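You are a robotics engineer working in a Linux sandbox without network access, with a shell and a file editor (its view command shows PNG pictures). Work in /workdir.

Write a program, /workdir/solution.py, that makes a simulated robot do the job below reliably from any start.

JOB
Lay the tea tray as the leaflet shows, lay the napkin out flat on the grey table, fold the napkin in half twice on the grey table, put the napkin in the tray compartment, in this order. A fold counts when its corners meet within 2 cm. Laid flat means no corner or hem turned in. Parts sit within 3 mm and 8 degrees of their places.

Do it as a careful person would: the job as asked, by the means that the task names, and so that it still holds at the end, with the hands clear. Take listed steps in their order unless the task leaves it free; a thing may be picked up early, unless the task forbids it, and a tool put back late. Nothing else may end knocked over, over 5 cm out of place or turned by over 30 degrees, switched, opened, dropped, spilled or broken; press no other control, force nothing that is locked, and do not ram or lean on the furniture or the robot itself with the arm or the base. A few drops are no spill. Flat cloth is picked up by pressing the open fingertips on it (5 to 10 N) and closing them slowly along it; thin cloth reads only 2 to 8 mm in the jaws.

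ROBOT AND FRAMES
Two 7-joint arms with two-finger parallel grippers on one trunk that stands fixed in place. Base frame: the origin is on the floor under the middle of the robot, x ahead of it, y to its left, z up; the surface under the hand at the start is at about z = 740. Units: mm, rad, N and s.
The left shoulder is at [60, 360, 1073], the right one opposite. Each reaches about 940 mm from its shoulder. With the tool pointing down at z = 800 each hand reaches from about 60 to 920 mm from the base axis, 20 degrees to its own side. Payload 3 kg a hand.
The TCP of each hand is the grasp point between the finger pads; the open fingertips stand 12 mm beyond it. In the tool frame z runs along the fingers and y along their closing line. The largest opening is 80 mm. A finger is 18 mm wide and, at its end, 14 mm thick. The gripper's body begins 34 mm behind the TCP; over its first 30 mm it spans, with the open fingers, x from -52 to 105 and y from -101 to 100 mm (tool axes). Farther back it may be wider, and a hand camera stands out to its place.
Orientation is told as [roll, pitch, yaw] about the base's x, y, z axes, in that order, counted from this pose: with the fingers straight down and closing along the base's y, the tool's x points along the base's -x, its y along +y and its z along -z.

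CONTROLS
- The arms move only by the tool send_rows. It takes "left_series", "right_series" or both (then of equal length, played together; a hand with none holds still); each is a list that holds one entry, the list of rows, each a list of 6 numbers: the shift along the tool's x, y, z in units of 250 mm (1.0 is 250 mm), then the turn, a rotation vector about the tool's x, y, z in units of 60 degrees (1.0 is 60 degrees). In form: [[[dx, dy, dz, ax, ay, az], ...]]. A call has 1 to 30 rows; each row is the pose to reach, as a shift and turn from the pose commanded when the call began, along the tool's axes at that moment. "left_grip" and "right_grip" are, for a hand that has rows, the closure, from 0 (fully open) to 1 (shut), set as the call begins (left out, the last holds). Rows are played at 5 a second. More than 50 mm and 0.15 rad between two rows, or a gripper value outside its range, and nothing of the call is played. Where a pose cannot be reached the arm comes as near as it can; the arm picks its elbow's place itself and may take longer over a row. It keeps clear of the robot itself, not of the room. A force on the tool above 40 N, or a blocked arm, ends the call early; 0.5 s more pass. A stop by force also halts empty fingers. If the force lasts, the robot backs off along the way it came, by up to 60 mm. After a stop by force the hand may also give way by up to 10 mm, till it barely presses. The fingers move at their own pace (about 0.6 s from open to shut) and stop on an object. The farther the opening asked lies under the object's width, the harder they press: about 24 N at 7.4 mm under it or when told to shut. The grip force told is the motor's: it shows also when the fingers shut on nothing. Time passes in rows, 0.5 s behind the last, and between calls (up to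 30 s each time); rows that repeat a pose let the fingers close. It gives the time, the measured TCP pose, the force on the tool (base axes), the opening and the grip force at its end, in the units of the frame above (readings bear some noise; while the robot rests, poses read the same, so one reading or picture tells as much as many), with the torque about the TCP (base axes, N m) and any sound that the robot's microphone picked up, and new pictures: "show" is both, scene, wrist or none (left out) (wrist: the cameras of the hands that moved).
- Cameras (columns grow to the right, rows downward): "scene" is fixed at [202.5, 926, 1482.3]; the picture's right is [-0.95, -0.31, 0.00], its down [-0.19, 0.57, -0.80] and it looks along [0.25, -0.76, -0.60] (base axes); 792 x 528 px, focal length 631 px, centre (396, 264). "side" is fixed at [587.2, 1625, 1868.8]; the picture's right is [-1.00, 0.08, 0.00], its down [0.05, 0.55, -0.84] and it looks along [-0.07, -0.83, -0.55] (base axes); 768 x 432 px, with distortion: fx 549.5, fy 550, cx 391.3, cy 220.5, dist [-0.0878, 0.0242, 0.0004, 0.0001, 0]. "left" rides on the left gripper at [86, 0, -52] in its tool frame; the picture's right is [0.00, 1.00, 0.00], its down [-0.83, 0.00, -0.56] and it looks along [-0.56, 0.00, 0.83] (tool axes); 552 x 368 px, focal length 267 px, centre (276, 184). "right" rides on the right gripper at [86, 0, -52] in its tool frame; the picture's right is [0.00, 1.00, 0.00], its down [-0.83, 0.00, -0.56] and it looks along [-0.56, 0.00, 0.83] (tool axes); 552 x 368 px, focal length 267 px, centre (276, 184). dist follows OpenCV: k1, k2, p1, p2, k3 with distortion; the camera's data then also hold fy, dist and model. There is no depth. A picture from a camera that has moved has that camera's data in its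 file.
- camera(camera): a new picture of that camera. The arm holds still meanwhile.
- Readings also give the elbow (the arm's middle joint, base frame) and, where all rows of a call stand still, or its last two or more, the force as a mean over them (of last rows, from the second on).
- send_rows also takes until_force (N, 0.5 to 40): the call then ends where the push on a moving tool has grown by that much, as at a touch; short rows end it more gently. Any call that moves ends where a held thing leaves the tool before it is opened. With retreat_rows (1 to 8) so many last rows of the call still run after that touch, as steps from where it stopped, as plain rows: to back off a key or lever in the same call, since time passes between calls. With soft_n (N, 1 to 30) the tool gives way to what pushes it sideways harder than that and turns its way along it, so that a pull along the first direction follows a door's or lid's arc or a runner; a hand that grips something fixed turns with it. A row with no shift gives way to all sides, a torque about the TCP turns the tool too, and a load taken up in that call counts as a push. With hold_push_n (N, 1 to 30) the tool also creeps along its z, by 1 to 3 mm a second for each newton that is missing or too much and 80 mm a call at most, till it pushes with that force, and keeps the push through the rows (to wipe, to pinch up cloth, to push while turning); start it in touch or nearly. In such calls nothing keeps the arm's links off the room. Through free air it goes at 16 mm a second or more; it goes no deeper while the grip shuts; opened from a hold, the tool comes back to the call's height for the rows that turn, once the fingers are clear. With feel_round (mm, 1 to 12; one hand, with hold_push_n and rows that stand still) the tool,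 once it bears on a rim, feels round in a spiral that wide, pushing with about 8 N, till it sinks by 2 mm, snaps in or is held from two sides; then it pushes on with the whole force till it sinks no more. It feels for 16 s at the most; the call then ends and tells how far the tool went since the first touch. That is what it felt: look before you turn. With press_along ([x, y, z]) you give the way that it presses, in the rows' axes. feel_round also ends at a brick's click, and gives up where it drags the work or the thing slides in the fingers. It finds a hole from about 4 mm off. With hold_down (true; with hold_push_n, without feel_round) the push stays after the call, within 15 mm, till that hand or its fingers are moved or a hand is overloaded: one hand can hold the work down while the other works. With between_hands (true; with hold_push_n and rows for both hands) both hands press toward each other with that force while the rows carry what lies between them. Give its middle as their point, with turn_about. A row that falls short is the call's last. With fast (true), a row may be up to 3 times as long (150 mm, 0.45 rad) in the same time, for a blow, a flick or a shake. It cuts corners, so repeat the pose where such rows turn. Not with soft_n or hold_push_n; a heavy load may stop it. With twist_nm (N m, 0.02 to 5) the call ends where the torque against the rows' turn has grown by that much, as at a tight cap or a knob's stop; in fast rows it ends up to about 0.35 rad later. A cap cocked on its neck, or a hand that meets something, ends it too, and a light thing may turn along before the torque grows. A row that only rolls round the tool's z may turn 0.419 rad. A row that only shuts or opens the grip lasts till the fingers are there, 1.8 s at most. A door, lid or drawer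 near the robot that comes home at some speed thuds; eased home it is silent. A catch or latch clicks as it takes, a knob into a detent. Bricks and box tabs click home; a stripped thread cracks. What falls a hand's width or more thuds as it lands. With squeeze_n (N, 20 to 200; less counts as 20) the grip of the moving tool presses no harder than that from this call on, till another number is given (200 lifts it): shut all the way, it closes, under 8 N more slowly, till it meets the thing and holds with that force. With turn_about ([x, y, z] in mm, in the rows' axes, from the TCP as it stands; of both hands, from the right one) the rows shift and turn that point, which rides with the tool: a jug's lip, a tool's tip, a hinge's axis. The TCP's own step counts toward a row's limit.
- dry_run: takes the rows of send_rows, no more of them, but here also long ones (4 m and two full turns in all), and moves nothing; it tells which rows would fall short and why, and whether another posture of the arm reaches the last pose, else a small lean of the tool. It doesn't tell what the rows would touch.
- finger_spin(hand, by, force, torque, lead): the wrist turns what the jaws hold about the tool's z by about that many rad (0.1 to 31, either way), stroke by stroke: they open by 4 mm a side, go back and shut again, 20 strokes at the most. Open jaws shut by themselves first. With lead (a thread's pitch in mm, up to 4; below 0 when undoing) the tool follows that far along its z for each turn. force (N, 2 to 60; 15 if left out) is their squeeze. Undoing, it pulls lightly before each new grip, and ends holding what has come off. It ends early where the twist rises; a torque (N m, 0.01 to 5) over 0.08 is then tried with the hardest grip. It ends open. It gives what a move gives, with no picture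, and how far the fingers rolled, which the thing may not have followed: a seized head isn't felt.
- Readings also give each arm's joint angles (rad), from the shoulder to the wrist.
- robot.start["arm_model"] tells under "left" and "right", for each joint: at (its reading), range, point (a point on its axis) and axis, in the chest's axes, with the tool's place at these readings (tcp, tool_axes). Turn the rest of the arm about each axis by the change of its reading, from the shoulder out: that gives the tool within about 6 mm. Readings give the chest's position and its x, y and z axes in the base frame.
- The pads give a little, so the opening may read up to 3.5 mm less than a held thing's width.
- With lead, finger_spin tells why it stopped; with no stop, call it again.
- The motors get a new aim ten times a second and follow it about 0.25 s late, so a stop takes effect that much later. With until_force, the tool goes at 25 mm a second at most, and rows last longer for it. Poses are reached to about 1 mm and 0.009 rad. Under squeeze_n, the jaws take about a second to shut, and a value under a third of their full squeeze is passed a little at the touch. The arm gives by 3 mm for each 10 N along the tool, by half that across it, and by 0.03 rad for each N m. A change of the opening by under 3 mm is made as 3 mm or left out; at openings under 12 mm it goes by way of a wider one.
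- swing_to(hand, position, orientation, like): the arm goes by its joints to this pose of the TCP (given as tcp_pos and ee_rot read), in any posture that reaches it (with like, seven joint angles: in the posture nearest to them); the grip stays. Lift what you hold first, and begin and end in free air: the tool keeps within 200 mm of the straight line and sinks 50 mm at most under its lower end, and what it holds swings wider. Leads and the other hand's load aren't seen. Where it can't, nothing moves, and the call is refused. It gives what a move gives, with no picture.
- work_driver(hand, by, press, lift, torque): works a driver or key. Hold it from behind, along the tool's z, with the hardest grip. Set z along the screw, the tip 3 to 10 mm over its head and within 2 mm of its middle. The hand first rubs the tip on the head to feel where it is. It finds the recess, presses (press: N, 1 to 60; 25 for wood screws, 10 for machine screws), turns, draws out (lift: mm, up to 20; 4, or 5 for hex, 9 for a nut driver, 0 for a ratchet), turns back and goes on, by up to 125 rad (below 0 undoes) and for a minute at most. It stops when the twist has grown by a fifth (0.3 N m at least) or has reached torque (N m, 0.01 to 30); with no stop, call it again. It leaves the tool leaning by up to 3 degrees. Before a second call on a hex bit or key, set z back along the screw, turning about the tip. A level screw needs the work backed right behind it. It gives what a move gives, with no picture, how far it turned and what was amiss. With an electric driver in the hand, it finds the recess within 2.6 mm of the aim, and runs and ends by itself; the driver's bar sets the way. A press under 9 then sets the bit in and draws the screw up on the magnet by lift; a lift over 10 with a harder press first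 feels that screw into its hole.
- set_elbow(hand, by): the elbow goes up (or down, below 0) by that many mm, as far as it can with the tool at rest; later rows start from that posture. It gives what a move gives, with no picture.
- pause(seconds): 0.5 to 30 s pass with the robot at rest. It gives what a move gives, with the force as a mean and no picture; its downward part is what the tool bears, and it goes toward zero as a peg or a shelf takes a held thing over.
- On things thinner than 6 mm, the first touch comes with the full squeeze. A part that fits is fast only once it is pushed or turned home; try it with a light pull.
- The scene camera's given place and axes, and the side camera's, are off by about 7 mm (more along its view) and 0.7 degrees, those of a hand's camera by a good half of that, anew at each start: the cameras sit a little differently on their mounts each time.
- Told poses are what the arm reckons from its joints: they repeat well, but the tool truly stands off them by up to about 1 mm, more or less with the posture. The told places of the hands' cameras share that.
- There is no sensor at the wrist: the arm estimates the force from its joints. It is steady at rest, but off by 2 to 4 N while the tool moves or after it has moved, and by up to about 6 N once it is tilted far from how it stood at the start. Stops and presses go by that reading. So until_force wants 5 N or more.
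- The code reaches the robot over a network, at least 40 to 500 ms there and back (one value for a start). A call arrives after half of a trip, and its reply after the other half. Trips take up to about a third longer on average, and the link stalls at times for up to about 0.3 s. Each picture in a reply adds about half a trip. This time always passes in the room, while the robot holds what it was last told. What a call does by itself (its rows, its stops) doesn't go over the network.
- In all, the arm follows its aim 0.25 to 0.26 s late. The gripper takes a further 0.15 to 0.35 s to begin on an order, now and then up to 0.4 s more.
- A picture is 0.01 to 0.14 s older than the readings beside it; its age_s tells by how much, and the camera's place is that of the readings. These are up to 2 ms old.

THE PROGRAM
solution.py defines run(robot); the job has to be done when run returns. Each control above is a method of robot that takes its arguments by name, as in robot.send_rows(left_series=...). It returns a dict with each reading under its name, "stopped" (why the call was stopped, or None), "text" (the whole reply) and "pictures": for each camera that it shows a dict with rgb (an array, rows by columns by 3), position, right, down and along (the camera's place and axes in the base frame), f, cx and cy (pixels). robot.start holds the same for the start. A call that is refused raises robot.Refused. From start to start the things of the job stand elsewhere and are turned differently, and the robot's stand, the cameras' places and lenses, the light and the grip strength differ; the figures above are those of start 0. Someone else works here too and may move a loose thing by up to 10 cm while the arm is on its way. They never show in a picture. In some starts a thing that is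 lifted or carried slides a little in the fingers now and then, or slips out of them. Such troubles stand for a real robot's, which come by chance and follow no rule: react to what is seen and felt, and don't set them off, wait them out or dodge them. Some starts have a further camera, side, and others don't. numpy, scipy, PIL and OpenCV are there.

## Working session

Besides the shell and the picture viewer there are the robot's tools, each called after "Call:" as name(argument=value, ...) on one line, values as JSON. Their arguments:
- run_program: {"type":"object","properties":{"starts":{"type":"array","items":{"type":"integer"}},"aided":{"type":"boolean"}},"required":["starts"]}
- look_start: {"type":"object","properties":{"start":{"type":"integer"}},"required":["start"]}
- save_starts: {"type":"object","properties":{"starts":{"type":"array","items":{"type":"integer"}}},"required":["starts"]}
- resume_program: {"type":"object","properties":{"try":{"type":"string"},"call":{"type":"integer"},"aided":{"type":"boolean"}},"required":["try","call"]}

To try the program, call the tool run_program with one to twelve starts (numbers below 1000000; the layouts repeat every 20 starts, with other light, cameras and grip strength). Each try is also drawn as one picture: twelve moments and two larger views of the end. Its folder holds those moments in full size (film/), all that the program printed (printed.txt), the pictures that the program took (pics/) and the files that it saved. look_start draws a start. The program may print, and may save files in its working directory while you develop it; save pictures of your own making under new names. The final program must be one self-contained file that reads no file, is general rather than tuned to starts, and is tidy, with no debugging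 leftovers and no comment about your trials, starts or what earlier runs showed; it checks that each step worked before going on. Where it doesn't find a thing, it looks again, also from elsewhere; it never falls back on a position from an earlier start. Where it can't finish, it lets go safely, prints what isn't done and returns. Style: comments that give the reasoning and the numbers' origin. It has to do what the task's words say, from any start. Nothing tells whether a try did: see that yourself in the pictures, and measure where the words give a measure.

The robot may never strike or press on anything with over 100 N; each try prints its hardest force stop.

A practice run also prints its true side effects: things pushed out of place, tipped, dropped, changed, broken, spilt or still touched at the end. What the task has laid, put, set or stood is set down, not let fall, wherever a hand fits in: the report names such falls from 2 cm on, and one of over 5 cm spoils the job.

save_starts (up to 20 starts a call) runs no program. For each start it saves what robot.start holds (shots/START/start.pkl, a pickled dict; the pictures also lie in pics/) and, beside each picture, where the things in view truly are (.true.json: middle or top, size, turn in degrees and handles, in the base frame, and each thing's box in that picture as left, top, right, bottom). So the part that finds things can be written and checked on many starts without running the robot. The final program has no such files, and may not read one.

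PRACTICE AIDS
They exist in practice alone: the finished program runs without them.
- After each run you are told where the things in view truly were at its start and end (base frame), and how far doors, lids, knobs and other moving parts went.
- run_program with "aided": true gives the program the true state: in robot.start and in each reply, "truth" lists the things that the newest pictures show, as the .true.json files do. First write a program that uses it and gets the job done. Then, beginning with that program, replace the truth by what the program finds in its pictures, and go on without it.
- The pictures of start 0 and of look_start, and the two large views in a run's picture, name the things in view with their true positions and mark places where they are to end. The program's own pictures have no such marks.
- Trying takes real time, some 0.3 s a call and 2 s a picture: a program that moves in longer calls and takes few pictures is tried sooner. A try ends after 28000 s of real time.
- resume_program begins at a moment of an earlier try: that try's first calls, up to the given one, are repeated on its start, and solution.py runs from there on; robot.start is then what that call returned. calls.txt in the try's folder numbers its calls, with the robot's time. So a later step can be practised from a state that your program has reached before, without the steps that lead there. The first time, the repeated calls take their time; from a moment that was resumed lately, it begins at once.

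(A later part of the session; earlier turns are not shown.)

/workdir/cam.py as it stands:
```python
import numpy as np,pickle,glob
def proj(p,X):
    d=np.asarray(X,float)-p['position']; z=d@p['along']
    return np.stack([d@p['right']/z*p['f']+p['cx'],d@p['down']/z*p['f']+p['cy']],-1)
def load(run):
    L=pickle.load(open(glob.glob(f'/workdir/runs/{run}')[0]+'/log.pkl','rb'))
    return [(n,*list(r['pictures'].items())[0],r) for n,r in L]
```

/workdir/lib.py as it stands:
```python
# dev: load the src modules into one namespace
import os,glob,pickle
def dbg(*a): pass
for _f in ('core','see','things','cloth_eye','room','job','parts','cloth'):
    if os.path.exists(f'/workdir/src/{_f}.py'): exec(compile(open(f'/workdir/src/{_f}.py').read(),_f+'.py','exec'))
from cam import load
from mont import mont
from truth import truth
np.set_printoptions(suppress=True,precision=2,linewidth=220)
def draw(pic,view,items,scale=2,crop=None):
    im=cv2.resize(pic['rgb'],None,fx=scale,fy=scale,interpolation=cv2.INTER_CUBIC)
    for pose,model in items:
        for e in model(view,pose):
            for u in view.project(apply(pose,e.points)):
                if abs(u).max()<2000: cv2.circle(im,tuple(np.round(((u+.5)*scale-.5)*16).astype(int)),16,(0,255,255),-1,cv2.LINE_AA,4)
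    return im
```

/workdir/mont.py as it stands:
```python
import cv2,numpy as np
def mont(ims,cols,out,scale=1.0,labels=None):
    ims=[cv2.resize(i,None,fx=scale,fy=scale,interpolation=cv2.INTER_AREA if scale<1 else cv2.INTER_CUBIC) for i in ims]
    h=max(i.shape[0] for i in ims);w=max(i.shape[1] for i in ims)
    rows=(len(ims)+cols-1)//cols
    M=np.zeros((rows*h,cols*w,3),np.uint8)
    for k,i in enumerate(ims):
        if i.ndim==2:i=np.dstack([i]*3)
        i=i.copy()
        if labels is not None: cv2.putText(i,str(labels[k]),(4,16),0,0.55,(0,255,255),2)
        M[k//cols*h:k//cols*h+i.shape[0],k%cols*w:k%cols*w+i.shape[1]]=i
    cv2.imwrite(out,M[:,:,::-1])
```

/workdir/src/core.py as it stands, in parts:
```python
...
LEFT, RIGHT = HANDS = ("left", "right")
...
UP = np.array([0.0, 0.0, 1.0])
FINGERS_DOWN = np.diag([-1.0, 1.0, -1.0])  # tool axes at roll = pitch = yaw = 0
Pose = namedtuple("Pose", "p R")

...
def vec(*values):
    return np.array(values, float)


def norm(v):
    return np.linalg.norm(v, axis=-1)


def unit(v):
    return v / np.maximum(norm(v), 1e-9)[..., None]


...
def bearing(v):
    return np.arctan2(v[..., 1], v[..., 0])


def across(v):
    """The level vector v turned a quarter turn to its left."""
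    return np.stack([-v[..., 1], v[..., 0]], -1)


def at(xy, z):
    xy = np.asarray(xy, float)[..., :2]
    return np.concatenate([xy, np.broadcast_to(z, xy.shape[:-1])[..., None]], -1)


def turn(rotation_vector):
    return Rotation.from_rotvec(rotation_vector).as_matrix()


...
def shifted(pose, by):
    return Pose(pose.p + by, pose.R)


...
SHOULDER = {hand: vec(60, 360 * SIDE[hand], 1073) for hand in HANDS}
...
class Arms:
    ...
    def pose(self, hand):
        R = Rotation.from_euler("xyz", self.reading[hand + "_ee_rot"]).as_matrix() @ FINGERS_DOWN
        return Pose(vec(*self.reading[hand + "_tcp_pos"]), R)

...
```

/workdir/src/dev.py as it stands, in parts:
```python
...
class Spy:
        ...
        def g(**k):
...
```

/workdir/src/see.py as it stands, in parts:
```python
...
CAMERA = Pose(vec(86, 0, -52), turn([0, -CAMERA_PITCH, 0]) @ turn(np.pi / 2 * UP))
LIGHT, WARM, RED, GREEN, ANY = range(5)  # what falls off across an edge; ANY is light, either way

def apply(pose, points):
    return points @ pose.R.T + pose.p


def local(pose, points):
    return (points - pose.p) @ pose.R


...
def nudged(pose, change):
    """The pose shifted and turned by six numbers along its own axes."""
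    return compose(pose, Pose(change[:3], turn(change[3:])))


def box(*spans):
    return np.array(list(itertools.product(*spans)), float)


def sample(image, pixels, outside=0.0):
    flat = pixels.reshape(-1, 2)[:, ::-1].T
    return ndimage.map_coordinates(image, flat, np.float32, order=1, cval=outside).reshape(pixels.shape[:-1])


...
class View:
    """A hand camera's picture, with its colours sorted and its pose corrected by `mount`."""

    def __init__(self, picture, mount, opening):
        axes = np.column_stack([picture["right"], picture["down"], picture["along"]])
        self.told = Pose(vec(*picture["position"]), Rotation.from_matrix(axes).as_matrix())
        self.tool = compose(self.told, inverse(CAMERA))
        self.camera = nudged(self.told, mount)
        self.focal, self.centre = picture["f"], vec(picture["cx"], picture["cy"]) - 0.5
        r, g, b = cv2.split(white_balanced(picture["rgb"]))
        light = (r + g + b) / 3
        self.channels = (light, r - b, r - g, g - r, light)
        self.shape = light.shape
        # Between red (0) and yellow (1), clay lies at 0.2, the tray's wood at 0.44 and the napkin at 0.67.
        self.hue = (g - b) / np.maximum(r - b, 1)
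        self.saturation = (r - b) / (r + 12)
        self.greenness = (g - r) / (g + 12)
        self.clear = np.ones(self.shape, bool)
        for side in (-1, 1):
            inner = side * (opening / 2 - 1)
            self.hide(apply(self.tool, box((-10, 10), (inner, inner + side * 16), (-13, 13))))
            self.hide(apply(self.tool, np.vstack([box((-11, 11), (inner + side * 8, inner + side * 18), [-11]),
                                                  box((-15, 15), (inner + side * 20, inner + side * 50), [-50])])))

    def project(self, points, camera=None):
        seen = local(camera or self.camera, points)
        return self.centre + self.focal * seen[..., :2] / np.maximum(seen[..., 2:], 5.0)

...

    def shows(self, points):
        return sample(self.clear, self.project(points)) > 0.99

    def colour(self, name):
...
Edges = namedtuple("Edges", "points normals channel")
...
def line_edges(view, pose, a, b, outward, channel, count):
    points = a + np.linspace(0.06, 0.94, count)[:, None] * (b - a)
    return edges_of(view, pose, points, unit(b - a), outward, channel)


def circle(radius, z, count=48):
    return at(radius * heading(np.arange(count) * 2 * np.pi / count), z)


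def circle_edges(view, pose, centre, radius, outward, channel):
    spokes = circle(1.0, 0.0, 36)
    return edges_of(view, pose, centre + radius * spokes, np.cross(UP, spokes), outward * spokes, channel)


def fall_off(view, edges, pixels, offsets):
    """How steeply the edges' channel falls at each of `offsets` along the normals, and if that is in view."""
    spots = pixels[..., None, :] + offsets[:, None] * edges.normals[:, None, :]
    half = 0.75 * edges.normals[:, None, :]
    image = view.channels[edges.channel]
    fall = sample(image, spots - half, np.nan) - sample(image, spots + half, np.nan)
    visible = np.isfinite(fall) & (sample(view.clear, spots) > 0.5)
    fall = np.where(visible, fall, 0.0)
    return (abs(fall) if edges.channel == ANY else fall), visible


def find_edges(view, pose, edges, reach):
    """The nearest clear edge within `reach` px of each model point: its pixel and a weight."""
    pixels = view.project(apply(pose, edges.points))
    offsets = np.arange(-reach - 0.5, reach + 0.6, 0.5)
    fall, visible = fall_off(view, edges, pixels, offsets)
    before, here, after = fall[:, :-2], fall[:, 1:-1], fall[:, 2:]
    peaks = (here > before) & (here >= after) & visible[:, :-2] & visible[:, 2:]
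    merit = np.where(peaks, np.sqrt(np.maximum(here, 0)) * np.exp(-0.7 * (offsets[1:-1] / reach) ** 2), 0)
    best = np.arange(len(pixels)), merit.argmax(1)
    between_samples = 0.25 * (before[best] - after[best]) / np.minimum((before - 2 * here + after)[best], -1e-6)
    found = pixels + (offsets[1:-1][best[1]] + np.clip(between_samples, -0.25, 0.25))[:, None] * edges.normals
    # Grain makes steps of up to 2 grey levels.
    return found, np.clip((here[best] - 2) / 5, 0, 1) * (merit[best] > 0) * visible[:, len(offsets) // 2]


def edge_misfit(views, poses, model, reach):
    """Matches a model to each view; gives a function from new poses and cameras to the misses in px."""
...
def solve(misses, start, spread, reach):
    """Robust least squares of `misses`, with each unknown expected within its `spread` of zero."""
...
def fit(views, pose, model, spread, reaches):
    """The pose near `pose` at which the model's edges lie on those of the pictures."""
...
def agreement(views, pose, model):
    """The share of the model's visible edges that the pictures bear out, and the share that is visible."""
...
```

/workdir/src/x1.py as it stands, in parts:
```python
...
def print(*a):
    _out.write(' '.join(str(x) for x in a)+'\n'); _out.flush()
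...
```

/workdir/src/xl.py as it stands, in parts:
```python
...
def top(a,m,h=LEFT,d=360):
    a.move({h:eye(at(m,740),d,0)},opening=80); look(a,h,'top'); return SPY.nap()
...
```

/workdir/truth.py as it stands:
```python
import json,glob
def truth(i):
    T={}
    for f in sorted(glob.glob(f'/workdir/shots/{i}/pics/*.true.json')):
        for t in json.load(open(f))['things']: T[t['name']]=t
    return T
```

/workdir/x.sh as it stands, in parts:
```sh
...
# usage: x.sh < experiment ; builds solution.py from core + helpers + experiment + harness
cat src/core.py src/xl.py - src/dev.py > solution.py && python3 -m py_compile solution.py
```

View /workdir/v/a.jpg

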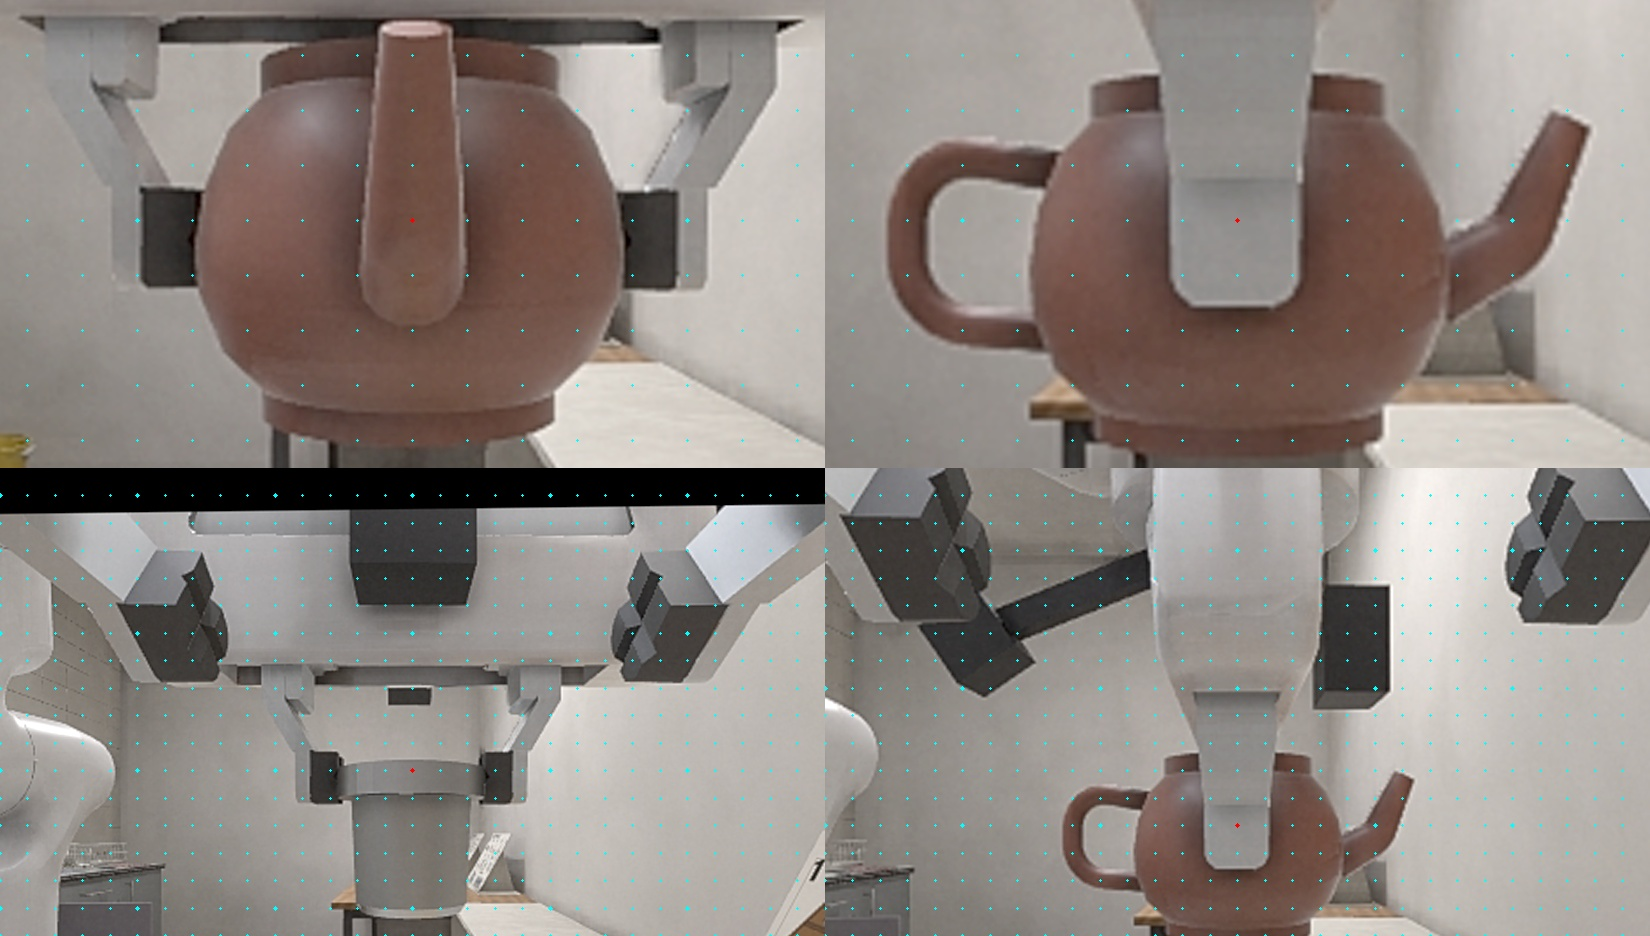

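View /workdir/v/b.jpg

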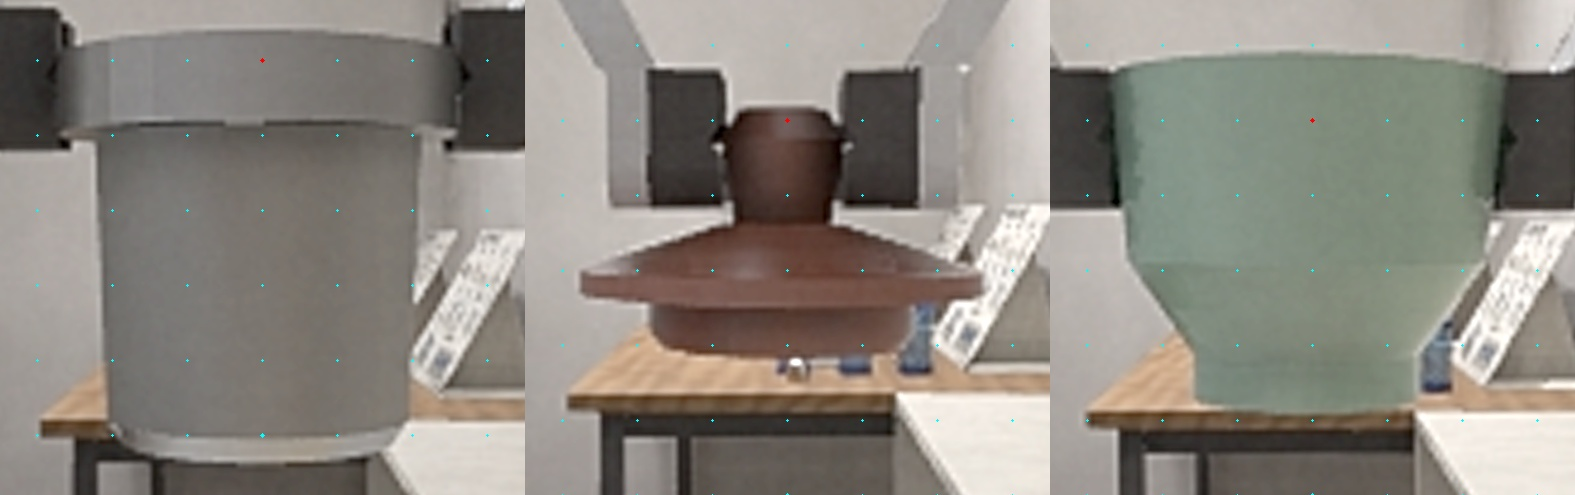

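```bash
cd /workdir
cat > /tmp/t5.py <<'EOF'
import sys; sys.path.insert(0,'/workdir')
from lib import *
for s in range(20):
    T=truth(s); t=T['tea tray']; g=T['grey table']; P=Pose(at(t['centre'],740),turn(np.radians(t['yaw'])*UP))
    e=g['top'][1]-637.5; c=apply(P,box((-120,120),(-162,162),[0]))
    r=apply(P,vec([-43,104,0],[74,104,0],[0,-55,0]))
    print(s,'edge',e,'front',g['top'][0]-345,'corner-edge %.0f'%(c[:,1].min()-e),'tgt-edge',(r[:,1]-e).round(),'reachL',norm(r[:,:2]-SHOULDER[LEFT][:2]).round(),'reachR',norm(r[:,:2]-SHOULDER[RIGHT][:2]).round(),'boardgap %.0f'%(e+1275-T['white parts board']['centre'][1]-90),T['white parts board']['yaw'])
ims=[]
for s in (0,1,4,7,11,16):
    L=load('016_start%d'%s)
    X,Y=np.meshgrid(np.arange(850,180,-2.),np.arange(800,-780,-2.),indexing='ij'); G=np.stack([X,Y,740+0*X],-1)
    acc=0;W=0
    for k in (0,1,3):
        v=View(L[k][2],np.zeros(6),80); px=v.project(G).astype(np.float32); w=v.shows(G)*np.exp(-(norm(G-v.camera.p)-400)/8)
        acc=acc+cv2.remap(L[k][2]['rgb'],px[...,0],px[...,1],1)*w[...,None]; W=W+w
    ims.append((acc/np.maximum(W,1e-99)[...,None]).astype(np.uint8))
mont(ims,2,'v/a.jpg')
EOF
python3 /tmp/t5.py
```

```text
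0 edge -579.5 front 290.0 corner-edge 278 tgt-edge [445. 328. 400.] reachL [728. 814. 659.] reachR [581. 548. 418.] boardgap 166 -85.0
1 edge -679.5 front 290.0 corner-edge 201 tgt-edge [511. 461. 349.] reachL [698. 806. 813.] reachR [495. 580. 429.] boardgap 172 -89.0
2 edge -579.5 front 290.0 corner-edge 177 tgt-edge [303. 418. 315.] reachL [724. 638. 806.] reachR [355. 417. 518.] boardgap 180 -76.0Traceback (most recent call last):
  File "/tmp/t5.py", line 7, in <module>
    print(s,'edge',e,'front',g['top'][0]-345,'corner-edge %.0f'%(c[:,1].min()-e),'tgt-edge',(r[:,1]-e).round(),'reachL',norm(r[:,:2]-SHOULDER[LEFT][:2]).round(),'reachR',norm(r[:,:2]-SHOULDER[RIGHT][:2]).round(),'boardgap %.0f'%(e+1275-T['white parts board']['centre'][1]-90),T['white parts board']['yaw'])
                                                                                                                                                                                                                                            ~^^^^^^^^^^^^^^^^^^^^^
KeyError: 'white parts board'
```

View /workdir/v/a.jpg

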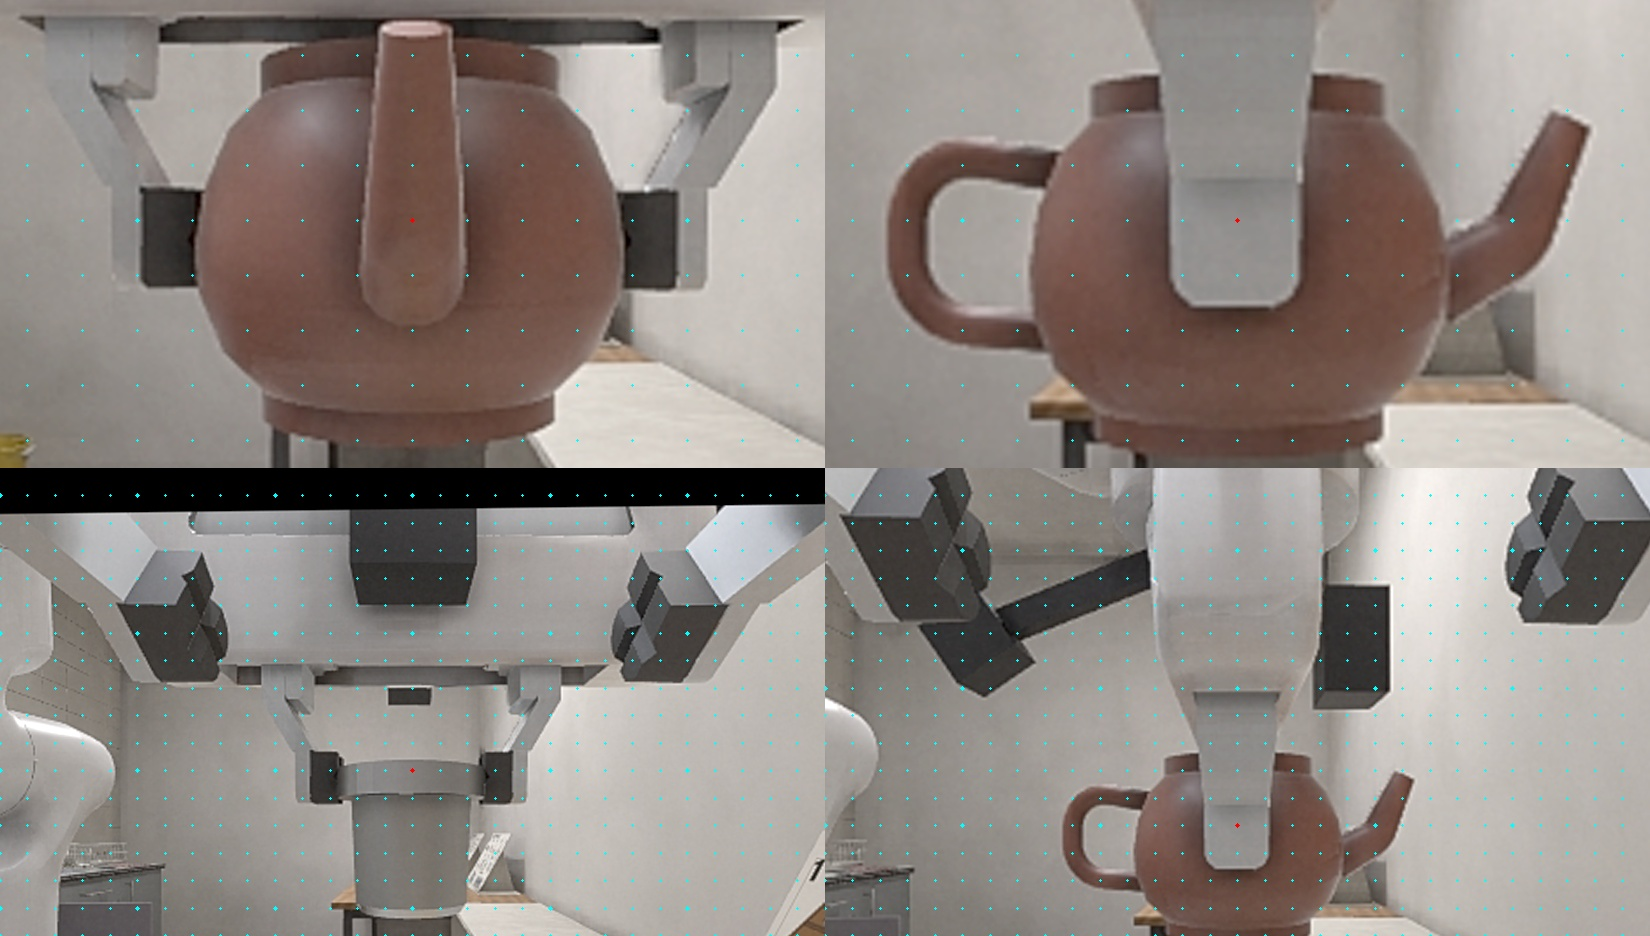

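```bash
cd /workdir && python3 - <<'EOF'
from truth import truth
for s in range(20): print(s,[ (k,v.get('size')) for k,v in truth(s).items() if 'board' in k or 'table' in k or k not in truth(0)])
EOF
sed -i "s/T=truth(s);/T=truth(s); T.setdefault('white parts board',{'centre':[0,0],'yaw':0});/" /tmp/t5.py; python3 /tmp/t5.py
```

```text
0 [('grey table', [1275.0, 690.0]), ('white parts board', [180.0, 280.0, 8.0])]
1 [('grey table', [1275.0, 690.0]), ('white parts board', [180.0, 280.0, 8.0])]
2 [('grey table', [1275.0, 690.0]), ('white parts board', [180.0, 280.0, 8.0])]
3 [('grey table', [1275.0, 690.0])]
4 [('grey table', [1275.0, 690.0])]
5 [('grey table', [1275.0, 690.0]), ('white parts board', [180.0, 280.0, 8.0])]
6 [('grey table', [1275.0, 690.0])]
7 [('grey table', [1275.0, 690.0]), ('white parts board', [180.0, 280.0, 8.0])]
8 [('grey table', [1275.0, 690.0]), ('white parts board', [180.0, 280.0, 8.0])]
9 [('grey table', [1275.0, 690.0]), ('white parts board', [180.0, 280.0, 8.0])]
10 [('grey table', [1275.0, 690.0]), ('white parts board', [180.0, 280.0, 8.0])]
11 [('grey table', [1275.0, 690.0]), ('white parts board', [180.0, 280.0, 8.0])]
12 [('grey table', [1275.0, 690.0]), ('white parts board', [180.0, 280.0, 8.0])]
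13 [('grey table', [1275.0, 690.0]), ('white parts board', [180.0, 280.0, 8.0])]
14 [('grey table', [1275.0, 690.0]), ('white parts board', [180.0, 280.0, 8.0])]
15 [('grey table', [1275.0, 690.0])]
16 [('grey table', [1275.0, 690.0]), ('white parts board', [180.0, 280.0, 8.0]), ('pizza box left back ear', None)]
17 [('grey table', [1275.0, 690.0]), ('white parts board', [180.0, 280.0, 8.0])]
18 [('grey table', [1275.0, 690.0]), ('white parts board', [180.0, 280.0, 8.0])]
19 [('grey table', [1275.0, 690.0]), ('white parts board', [180.0, 280.0, 8.0]), ('pizza box left back ear', None), ('pizza box left lid wing', None)]
0 edge -579.5 front 290.0 corner-edge 278 tgt-edge [445. 328. 400.] reachL [728. 814. 659.] reachR [581. 548. 418.] boardgap 166 -85.0
1 edge -679.5 front 290.0 corner-edge 201 tgt-edge [511. 461. 349.] reachL [698. 806. 813.] reachR [495. 580. 429.] boardgap 172 -89.0
2 edge -579.5 front 290.0 corner-edge 177 tgt-edge [303. 418. 315.] reachL [724. 638. 806.] reachR [355. 417. 518.] boardgap 180 -76.0
3 edge -579.5 front 240.0 corner-edge 192 tgt-edge [270. 255. 422.] reachL [823. 774. 664.] reachR [481. 364. 463.] boardgap 606 0
4 edge -579.5 front 240.0 corner-edge 115 tgt-edge [236. 187. 362.] reachL [869. 854. 704.] reachR [510. 405. 428.] boardgap 606 0
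5 edge -629.5 front 240.0 corner-edge 178 tgt-edge [257. 293. 422.] reachL [857. 772. 726.] reachR [445. 334. 478.] boardgap 226 -94.0
6 edge -579.5 front 290.0 corner-edge 185 tgt-edge [453. 455. 295.] reachL [641. 721. 794.] reachR [478. 584. 469.] boardgap 606 0
7 edge -529.5 front 240.0 corner-edge 256 tgt-edge [522. 522. 364.] reachL [488. 571. 640.] reachR [477. 563. 412.] boardgap 192 -111.0
8 edge -679.5 front 240.0 corner-edge 191 tgt-edge [466. 459. 305.] reachL [681. 755. 837.] reachR [395. 503. 401.] boardgap 184 -97.0
9 edge -579.5 front 290.0 corner-edge 237 tgt-edge [525. 507. 361.] reachL [626. 727. 756.] reachR [560. 651. 507.] boardgap 202 -95.0
10 edge -629.5 front 240.0 corner-edge 222 tgt-edge [395. 285. 406.] reachL [789. 853. 682.] reachR [533. 480. 380.] boardgap 184 -92.0
11 edge -579.5 front 290.0 corner-edge 215 tgt-edge [311. 414. 423.] reachL [733. 616. 716.] reachR [387. 376. 537.] boardgap 188 -90.0
12 edge -529.5 front 290.0 corner-edge 223 tgt-edge [511. 417. 383.] reachL [628. 740. 644.] reachR [606. 621. 451.] boardgap 188 -90.0
13 edge -729.5 front 240.0 corner-edge 79 tgt-edge [350. 361. 196.] reachL [ 840.  893. 1004.] reachR [401. 517. 489.] boardgap 214 -95.0
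14 edge -529.5 front 240.0 corner-edge 74 tgt-edge [223. 148. 318.] reachL [833. 848. 679.] reachR [504. 412. 395.] boardgap 180 -86.0
15 edge -579.5 front 290.0 corner-edge 161 tgt-edge [433. 486. 310.] reachL [644. 676. 809.] reachR [451. 568. 516.] boardgap 606 0
16 edge -529.5 front 290.0 corner-edge 113 tgt-edge [307. 191. 245.] reachL [826. 921. 777.] reachR [602. 601. 440.] boardgap 214 -97.0
17 edge -629.5 front 240.0 corner-edge 130 tgt-edge [364. 252. 276.] reachL [799. 909. 798.] reachR [507. 532. 358.] boardgap 190 -86.0
18 edge -579.5 front 290.0 corner-edge 86 tgt-edge [164. 199. 329.] reachL [912. 828. 780.] reachR [484. 369. 498.] boardgap 200 -87.0
19 edge -579.5 front 290.0 corner-edge 172 tgt-edge [476. 440. 311.] reachL [650. 756. 771.] reachR [522. 608. 456.] boardgap 196 -85.0
```

View /workdir/v/a.jpg

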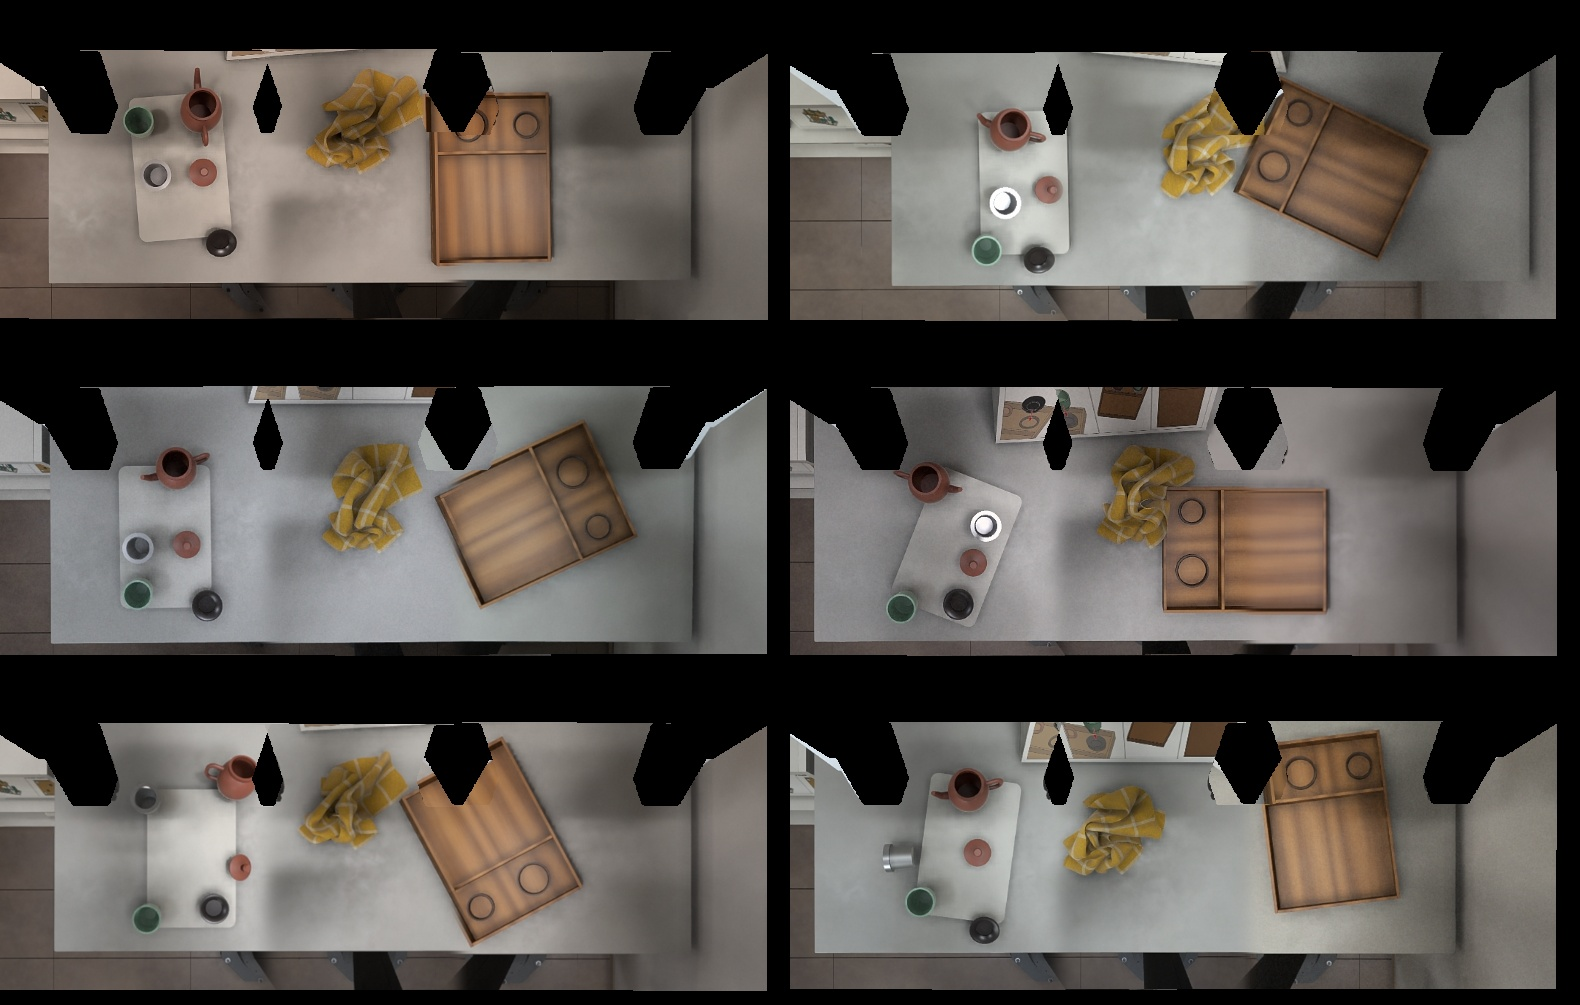

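```bash
cd /workdir && python3 - <<'EOF'
s=open('src/see.py').read()
s=s.replace('''LIGHT, WARM, RED, GREEN, ANY = range(5)  # what falls off across an edge; ANY is light, either way''','''LIGHT, DARK, WARM, CLAY, GREEN, ANY = range(6)  # what falls off across an edge; ANY is light, either way''')
s=s.replace('''    """A hand camera's picture, with its colours sorted and its pose corrected by `mount`."""

    def __init__(self, picture, mount, opening):''','''    """A hand camera's picture, with its colours sorted and its pose corrected by `mount`."""

    def __init__(self, picture, mount):''')
s=s.replace('''        self.channels = (light, r - b, r - g, g - r, light)
''','''        # The clay channel is weighted so that the tray's wood, like grey, gives nothing.
        self.channels = (light, -light, r - b, r - 2.2 * g + 1.2 * b, g - r, light)
''')
s=s.replace('''        self.clear = np.ones(self.shape, bool)
        for side in (-1, 1):
            inner = side * (opening / 2 - 1)
            self.hide(apply(self.tool, box((-10, 10), (inner, inner + side * 16), (-13, 13))))
            self.hide(apply(self.tool, np.vstack([box((-11, 11), (inner + side * 8, inner + side * 18), [-11]),
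                                                  box((-15, 15), (inner + side * 20, inner + side * 50), [-50])])))
''','''        self.clear = np.ones(self.shape, bool)
''')
s=s.replace('''    def shows(self, points):''','''    def hide_fingers(self, opening):
        tip = box((-9.5, 9.5), (0, 14.5), (-6.5, 12))
        shank = np.vstack([box((-9.5, 9.5), (4, 14.5), [-6]), box((-11, 11), (8, 27), (-22, -45))])
        for piece, side in itertools.product((tip, shank), (-1, 1)):
            self.hide(apply(self.tool, (piece + vec(0, opening / 2, 0)) * vec(1, side, 1)))
        return self

    def shows(self, points):''')
s=s.replace('''def fall_off(view, edges, pixels, offsets):
    """How steeply the edges' channel falls at each of `offsets` along the normals, and if that is in view."""
    spots = pixels[..., None, :] + offsets[:, None] * edges.normals[:, None, :]
    half = 0.75 * edges.normals[:, None, :]
''','''def fall_off(view, edges, pixels, offsets, over=1.5):
    """How far the edges' channel falls within `over` px at each of `offsets` along the normals, and if that is in view."""
    spots = pixels[..., None, :] + offsets[:, None] * edges.normals[:, None, :]
    half = over / 2 * edges.normals[:, None, :]
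''')
s=s.replace('''def find_edges(view''','''def scan(views, pose, model, shifts, over=4.0):
    """Tries the model at each of `shifts` from `pose`; gives the best score (0 to 1) and pose."""
    score, count = np.zeros(len(shifts)), np.zeros(len(shifts))
    for view in views:
        for edges in model(view, pose):
            pixels = view.project(apply(pose, edges.points) + shifts[:, None])
            fall, visible = fall_off(view, edges, pixels, np.zeros(1), over)
            score += (fall / (abs(fall) + 10)).sum((1, 2))
            count += (0.25 + 0.75 * visible).sum((1, 2))  # what is out of sight counts a little against it
    best = np.argmax(score / count)
    return score[best] / count[best], shifted(pose, shifts[best])


def find_edges(view''')
s+='''

# ---------------------------------------------------------------- the table from above


class Chart:
    """A grid over part of the table, on which pictures are laid as if seen from straight above."""

    def __init__(self, middle, half, cell):
        self.origin, self.cell = middle[:2] - half, cell
        self.points = np.stack(np.meshgrid(*map(np.arange, self.origin, middle[:2] + half, [cell] * 2), indexing="ij"), -1)

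    def lay(self, view, image, z):
        """The picture at the level z; nan where the camera did not see that."""
        return sample(np.where(view.clear, image, np.nan), view.project(at(self.points, z)), np.nan)

    def share(self, views, colour, z):
        """The share of the views that show this colour, of those that show the place."""
        return mean_seen([self.lay(view, view.colour(colour), z) for view in views])

    def read(self, layer, points):
        return sample(layer, ((points[..., :2] - self.origin) / self.cell)[..., ::-1])

    def bright_outlines(self, views, z):
        """A layer whose sum over an area tells how much of its outline is brighter inside (Gauss's theorem)."""
        slopes = [np.stack(np.gradient(np.log(self.lay(view, view.channels[LIGHT], z))), -1) for view in views]
        flow = mean_seen([slope / (norm(slope)[..., None] + 0.04) for slope in slopes])
        return -sum(ndimage.gaussian_filter(flow[..., axis], 1, np.eye(2, dtype=int)[axis], mode="constant") for axis in (0, 1))

    def best_rectangle(self, layer, half, yaws, allowed=True):
        """The level pose of the rectangle with these half sides over which the layer's sum is greatest."""
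        steps = np.arange(-int(norm(half) / self.cell), int(norm(half) / self.cell) + 1) * self.cell
        offsets = at(np.stack(np.meshgrid(steps, steps, indexing="ij"), -1), 0.0)
        found = []
        for yaw in yaws:
            inside = (abs(offsets @ turn(yaw * UP))[..., :2] < half).all(-1)
            sums = cv2.filter2D(layer.astype(np.float32), -1, inside.astype(np.float32), borderType=cv2.BORDER_CONSTANT)
            best = np.unravel_index(np.where(allowed, sums, -np.inf).argmax(), sums.shape)
            found.append((sums[best], Pose(at(self.points[best], TABLE), turn(yaw * UP))))
        return best_of(found)


def mean_seen(layers):
    return np.nansum(layers, 0) / np.maximum(np.isfinite(layers).sum(0), 1)


def best_of(scored):
    return max(scored, key=lambda entry: entry[0])[1]
'''
open('src/see.py','w').write(s)
s=open('src/core.py').read()
s=s.replace('''Pose = namedtuple''','''TABLE = 740.0  # height of the table top, as told
Pose = namedtuple''')
open('src/core.py','w').write(s)
EOF
cat > src/things.py <<'EOF'


# ---------------------------------------------------------------- the things and their measures
# All in mm, taken from close-up pictures of the things. Each frame has its origin
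# in the middle of the thing's underside.

TABLE_HALF, BOARD_HALF, TRAY_HALF, LEAFLET_HALF = vec(345, 637), vec(140, 90), vec(120, 162), vec(96, 210)
BOARD_TOP, TRAY_FLOOR, TRAY_RIM, TRAY_WALL, LEAFLET_TOP = 8.0, 8.0, 24.0, 5.75, 265.0
BIG_RING, SMALL_RING, COMPARTMENT = vec(-43, 104.1, TRAY_FLOOR), vec(74.2, 104.1, TRAY_FLOOR), vec(0, -55, TRAY_FLOOR)
COMPARTMENT_HALF, DIVIDER_Y = vec(113, 100), 52.0


def sides(half):
    """For each side of a rectangle: its outward direction, its distance from the middle and its two ends."""
    for outward in circle(1.0, 0.0, 4).round():
        middle, along = outward * at(half, 0), np.cross(UP, outward) * at(half, 0)
        yield outward, norm(middle), np.array([middle - along, middle + along])


def tray_edges(view, pose):
    eye, edges = local(pose, view.camera.p), []
    for outward, distance, ends in sides(TRAY_HALF):
        # From outside a wall its foot is the tray's outline, from inside its top.
        edges.append(line_edges(view, pose, *ends + UP * TRAY_RIM * (eye @ outward < distance), outward, WARM, 16))
        if eye @ outward < distance - 40:
            edges.append(line_edges(view, pose, *ends + UP * TRAY_RIM - outward * TRAY_WALL, -outward, LIGHT, 16))
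    for (centre, radius), side in itertools.product(((BIG_RING, 30.3), (SMALL_RING, 24.25)), (-1, 1)):
        edges.append(circle_edges(view, pose, centre + 3 * UP, radius - 2.85 * side, side, WARM))
    return edges


def board_edges(view, pose):
    return [line_edges(view, pose, *ends + UP * BOARD_TOP, outward, LIGHT, 30) for outward, _, ends in sides(BOARD_HALF)]


def pad_edges(view, pose):
    """The outline of the dark pads of the fully open fingers, in the tool frame."""
    corners = vec([9.55, 40, 7.7], [9.55, 48.9, 7.7], [9.55, 48.9, -6.25], [-9.55, 48.9, -6.25], [-9.55, 40, -6.25])
    edges = []
    for pad in (corners, corners * vec(1, -1, 1)):
        edges += [line_edges(view, pose, 0.9 * a + 0.1 * b, 0.1 * a + 0.9 * b, 0.1 * (pad.mean(0) - (a + b) / 2), LIGHT, 9)
                  for a, b in zip(pad, pad[1:])]
    return edges


def turned(*profile):
    """Points of a convex piece made on the wheel, from its (radius, height) pairs."""
    return np.vstack([circle(radius, z) for radius, z in profile])


def tube(*stations):
    """Points of a tube along (x, height, radius) stations in the plane y = 0."""
    stations = vec(*stations)
    line = np.insert(stations[:, :2], 1, 0, axis=1)
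    spokes = circle(1.0, 0.0, 12)
    return np.vstack([point + radius * (spokes[:, :1] * np.cross(way, [0, 1, 0]) + spokes[:, 1:2] * vec(0, 1, 0))
                      for point, way, radius in zip(line, unit(np.gradient(line, axis=0)), stations[:, 2])])


class Part:
    """A piece of the tea set as a union of convex pieces, of which the first goes into its seat.

    mouth: radius and height of its opening; grip: its width and the TCP's height where it is held;
    tilts: the other angles at which it can come to rest on a level surface.
    """

    def __init__(self, name, colour, channel, pieces, mouth, grip, tilts):
        self.name, self.colour, self.channel, self.pieces, self.mouth, self.tilts = name, colour, channel, pieces, mouth, tilts
        self.width, self.grip_height = grip
        self.points = np.vstack(pieces)
        self.middle = UP * self.points[:, 2].max() / 2

    def edges(self, view, pose, first=0):
        pixels = [view.project(apply(pose, piece)) for piece in self.pieces]
        hulls = [cv2.convexHull(p.astype(np.float32), returnPoints=False)[:, 0] for p in pixels]
        corners = [p[hull] for p, hull in zip(pixels, hulls)]
        steps = [np.roll(c, -1, 0) - c for c in corners]
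        normals = [-across(unit(step)) for step in steps]
        spacing = max(norm(step).sum() for step in steps) / 56
        kept = []
        for k in range(first, len(hulls)):
            walked = np.concatenate([[0], np.cumsum(norm(steps[k]))])
            share, index = np.modf(np.interp(np.arange(0, walked[-1] - 0.01, spacing), walked, np.arange(len(walked))))
            index, ring = index.astype(int), self.pieces[k][hulls[k]]
            points = ring[index] + share[:, None] * (np.roll(ring, -1, 0) - ring)[index]
            seen, free = view.project(apply(pose, points)), np.ones(len(points), bool)
            for other in set(range(len(hulls))) - {k}:
                free &= (seen @ normals[other].T - np.sum(corners[other] * normals[other], 1)).max(1) > 1
            kept.append((points[free], normals[k][index[free]]))
        edges = [Edges(*map(np.vstack, zip(*kept)), self.channel)]
        if self.mouth and unit(local(pose, view.camera.p) - UP * self.mouth[1])[2] > 0.25:
            edges.append(circle_edges(view, pose, UP * self.mouth[1], self.mouth[0], -1, ANY))
        return edges

    def seated_edges(self, view, pose):
        return self.edges(view, pose, first=1)

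    def hide(self, view, pose):
        for piece in self.pieces:
            view.hide(apply(pose, piece))


TEAPOT = Part("teapot", "clay", CLAY, [
    turned((25.5, 0), (25.5, 5)),
    turned((25.5, 5), (33, 12), (36.5, 24), (37, 31), (36, 40), (32, 50), (26, 55.5)),
    turned((26, 55.5), (26, 62)),
    tube((33, 47.5, 3.3), (46, 49.5, 3.3), (54, 48.5, 3.3), (59, 42.5, 3.3), (60, 35.5, 3.3), (59, 27.5, 3.3),
         (54, 21.5, 3.3), (48, 19.5, 3.3), (36, 18.5, 3.3)),
    tube((-36, 27.5, 7.5), (-52, 35.5, 5.5)),
    tube((-52, 35.5, 5.5), (-60.5, 56.5, 4))], mouth=(22.5, 62), grip=(74, 34), tilts=())
INFUSER = Part("infuser", "steel", ANY, [
    turned((18.5, 0), (19.6, 2), (20.8, 40)),
    turned((25.5, 40), (25.5, 50))], mouth=(18.7, 50), grip=(51, 52), tilts=(80, 180))
LID = Part("lid", "clay", CLAY, [
    turned((17, 0), (17, 7)),
    turned((26.5, 7), (26.5, 10), (6.3, 16.5)),
    turned((6.3, 16.5), (8, 27), (5.5, 31))], mouth=None, grip=(16, 31), tilts=(135,))
SAUCER = Part("saucer", "black", DARK, [
    turned((20, 0), (20, 4)),
    turned((20, 4), (28.5, 12), (28.5, 16))], mouth=None, grip=(57, 19), tilts=(180,))
CUP = Part("cup", "green", GREEN, [
    turned((14.5, 0), (14.5, 6)),
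    turned((14.5, 6), (23, 18), (25.2, 42))], mouth=(22, 42), grip=(50, 37), tilts=(65, 85, 180))
EOF
cat > /tmp/t6.py <<'EOF'
import sys,time; sys.path.insert(0,'/workdir')
from lib import *
MS=vec(4,4,6,.007,.007,.007); LEVEL=vec(30,30,1e-3,1e-5,1e-5,.2)
def rough(pic):
    v=View(pic,np.zeros(6)); st=np.arange(-12,12.1,1.2)
    sc,p=scan([v],v.tool,pad_edges,box(st,st,st*1.5)@v.told.R.T,5)
    return np.r_[(v.tool.p-p.p)@v.told.R,0,0,0],sc
def calib(pics,mount,pose,model):
    x=np.r_[np.zeros(6),mount]; V=[View(p,mount).hide_fingers(80) for p in pics]; B=[View(p,mount) for p in pics[:2]]
    for reach in (10,7,4,2,2):
        for v in V+B: v.camera=nudged(v.told,x[6:])
        m1=edge_misfit(V,[nudged(pose,x[:6])]*len(V),model,reach); m2=edge_misfit(B,[v.tool for v in B],pad_edges,min(reach,5))
        x=solve(lambda x:np.r_[m1([nudged(pose,x[:6])]*len(V),[nudged(v.told,x[6:]) for v in V]),m2([v.tool for v in B],[nudged(v.told,x[6:]) for v in B])],x,np.r_[LEVEL,MS],reach)
    return x[6:],nudged(pose,x[:6])
yaw=lambda P:np.degrees(bearing(P.R[:,0])).round(1)
if __name__=='__main__':
  OUT={}; ims=[]; C=pickle.load(open('/tmp/cal.pkl','rb'))
  for s in (0,1,2,3,4,5,7,11,12,13,14,16):
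    L=load('016_start%d'%s); T=truth(s); t0=time.time()
    P={LEFT:[L[k][2] for k in(0,3,7,8)],RIGHT:[L[k][2] for k in(1,4,14,15,16)]}
    M={h:rough(P[h][0]) for h in HANDS}
    V=[View(p,M[h][0]).hide_fingers(80) for h in HANDS for p in P[h][:2]]
    ch=Chart(vec(550,0),vec(400,850),3.)
    o=ch.bright_outlines(V,TABLE)
    table=ch.best_rectangle(o,TABLE_HALF,np.radians([-2,0,2]))
    on=(abs(local(table,at(ch.points,TABLE))[...,:2])<TABLE_HALF-15).all(-1)
    wood=ch.share(V,'wood',TABLE+16)*on
    tray=ch.best_rectangle(wood-.5,TRAY_HALF,np.radians(np.arange(0,180,3)))
    o2=ch.bright_outlines(V,TABLE+8)
    board=ch.best_rectangle(o2,BOARD_HALF,np.radians(np.arange(-90,90,2)),(abs(local(table,at(ch.points,TABLE))[...,:2])<TABLE_HALF-110).all(-1)&(norm(ch.points-tray.p[:2])>250))
    mL,board=calib(P[LEFT],M[LEFT][0],board,board_edges)
    VR=[View(p,M[RIGHT][0]).hide_fingers(80) for p in P[RIGHT]]
    tray=best_of([(agreement(VR,q,tray_edges)[0],q) for q in [fit(VR,nudged(tray,vec(0,0,0,0,0,a)),tray_edges,LEVEL,(10,5)) for a in(0,np.pi)]])
    mR,tray=calib(P[RIGHT],M[RIGHT][0],tray,tray_edges)
    b=T.get('white parts board',{'centre':[0,0,0],'yaw':0})
    print(s,'pad %.2f %.2f'%(M[LEFT][1],M[RIGHT][1]),'table',(table.p-T['grey table']['top'])[:2],yaw(table),'tray',(tray.p-T['tea tray']['centre'])[:2],(yaw(tray)-T['tea tray']['yaw']).round(1),'board',(board.p-b['centre'])[:2],(yaw(board)-90-b['yaw']).round(1),'%.2f'%agreement([View(p,mL).hide_fingers(80) for p in P[LEFT]],board,board_edges)[0],'dm',(mR-C[s][1][6:])*[1,1,1,57,57,57],'%.1fs'%(time.time()-t0))
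    OUT[s]=dict(left=mL,right=mR,tray=tray,board=board,table=table)
    if s in(0,4,7,16): ims+=[(128+o*1500).clip(0,255).astype(np.uint8)[::-1,::-1],(np.dstack([wood+ch.share(V,'yellow',765),ch.share(V,'green',765)+ch.share(V,'yellow',765)+ch.share(V,'black',765),ch.share(V,'clay',765)+ch.share(V,'black',765)])*255).clip(0,255).astype(np.uint8)[::-1,::-1]]
  pickle.dump(OUT,open('/tmp/cal2.pkl','wb')); mont(ims,2,'v/a.jpg')
EOF
python3 /tmp/t6.py
```

```text
0 pad 0.89 0.87 table [-5.  4.] 0.0 tray [-0.53  0.49] -0.1 board [ 232.3  -651.32] 85.8 0.72 dm [-0.13  0.08 -0.16  0.01  0.01  0.04] 4.2s
1 pad 0.90 0.84 table [-8. -1.] 0.0 tray [0.19 0.15] -0.5 board [-63.26  -1.98] -0.4 0.65 dm [-0.08 -0.61  0.01 -0.09  0.01  0.01] 5.3s
2 pad 0.89 0.70 table [-8.  1.] 0.0 tray [-0.29 -0.61] 0.1 board [-41.    -9.26] 0.2 0.46 dm [ 0.02  0.59 -0.04  0.09 -0.   -0.01] 4.3s
3 pad 0.90 0.83 table [-6. -5.] 0.0 tray [ 0.43 -0.27] 0.2 board [472.81 425.79] -92.6 0.65 dm [ 0.1   0.43  0.03  0.07 -0.01 -0.01] 6.1s
4 pad 0.87 0.88 table [-6.  4.] 0.0 tray [1.98 1.31] 0.2 board [447.62 468.35] -89.5 0.74 dm [ 0.45 -0.19 -0.2  -0.01 -0.09  0.47] 6.6s
5 pad 0.76 0.87 table [-6.  9.] 0.0 tray [ 0.51 -0.5 ] -0.3 board [-0.81  1.8 ] -0.3 0.72 dm [ 0.18 -0.07 -0.14  0.01 -0.03  0.33] 3.7s
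7 pad 0.89 0.83 table [-6. 11.] 0.0 tray [-0.55  0.11] 0.2 board [ -44.71 -833.89] 21.4 0.77 dm [-0.73 -0.52  0.21 -0.08  0.1   0.05] 4.0s
11 pad 0.89 0.88 table [-8. -2.] 0.0 tray [ 0.03 -0.75] 0.3 board [-48.48   0.94] -0.2 0.62 dm [-0.03  0.4   0.06  0.06  0.01  0.07] 5.1s
12 pad 0.92 0.80 table [-5. -4.] 0.0 tray [ 0.13 -0.44] 0.1 board [-81.14   2.81] -0.1 0.64 dm [-0.44 -0.53  0.13 -0.08  0.06  0.06] 4.8s
13 pad 0.90 0.84 table [-6.  7.] 0.0 tray [-1.24  0.49] -0.4 board [0.67 0.51] 0.2 0.72 dm [-0.2   0.63 -0.2   0.09  0.03  0.06] 5.0s
14 pad 0.85 0.78 table [-9. -1.] 0.0 tray [ 0.83 -0.67] 0.1 board [-1.7  -0.34] -0.1 0.77 dm [ 0.31  0.36  0.1   0.06 -0.05  0.08] 4.5s
16 pad 0.90 0.81 table [-5. -4.] 0.0 tray [-0.1   0.22] 0.1 board [-0.64 -0.31] -0.4 0.77 dm [-0.22 -0.46  0.34 -0.06  0.04  0.15] 5.3s
```

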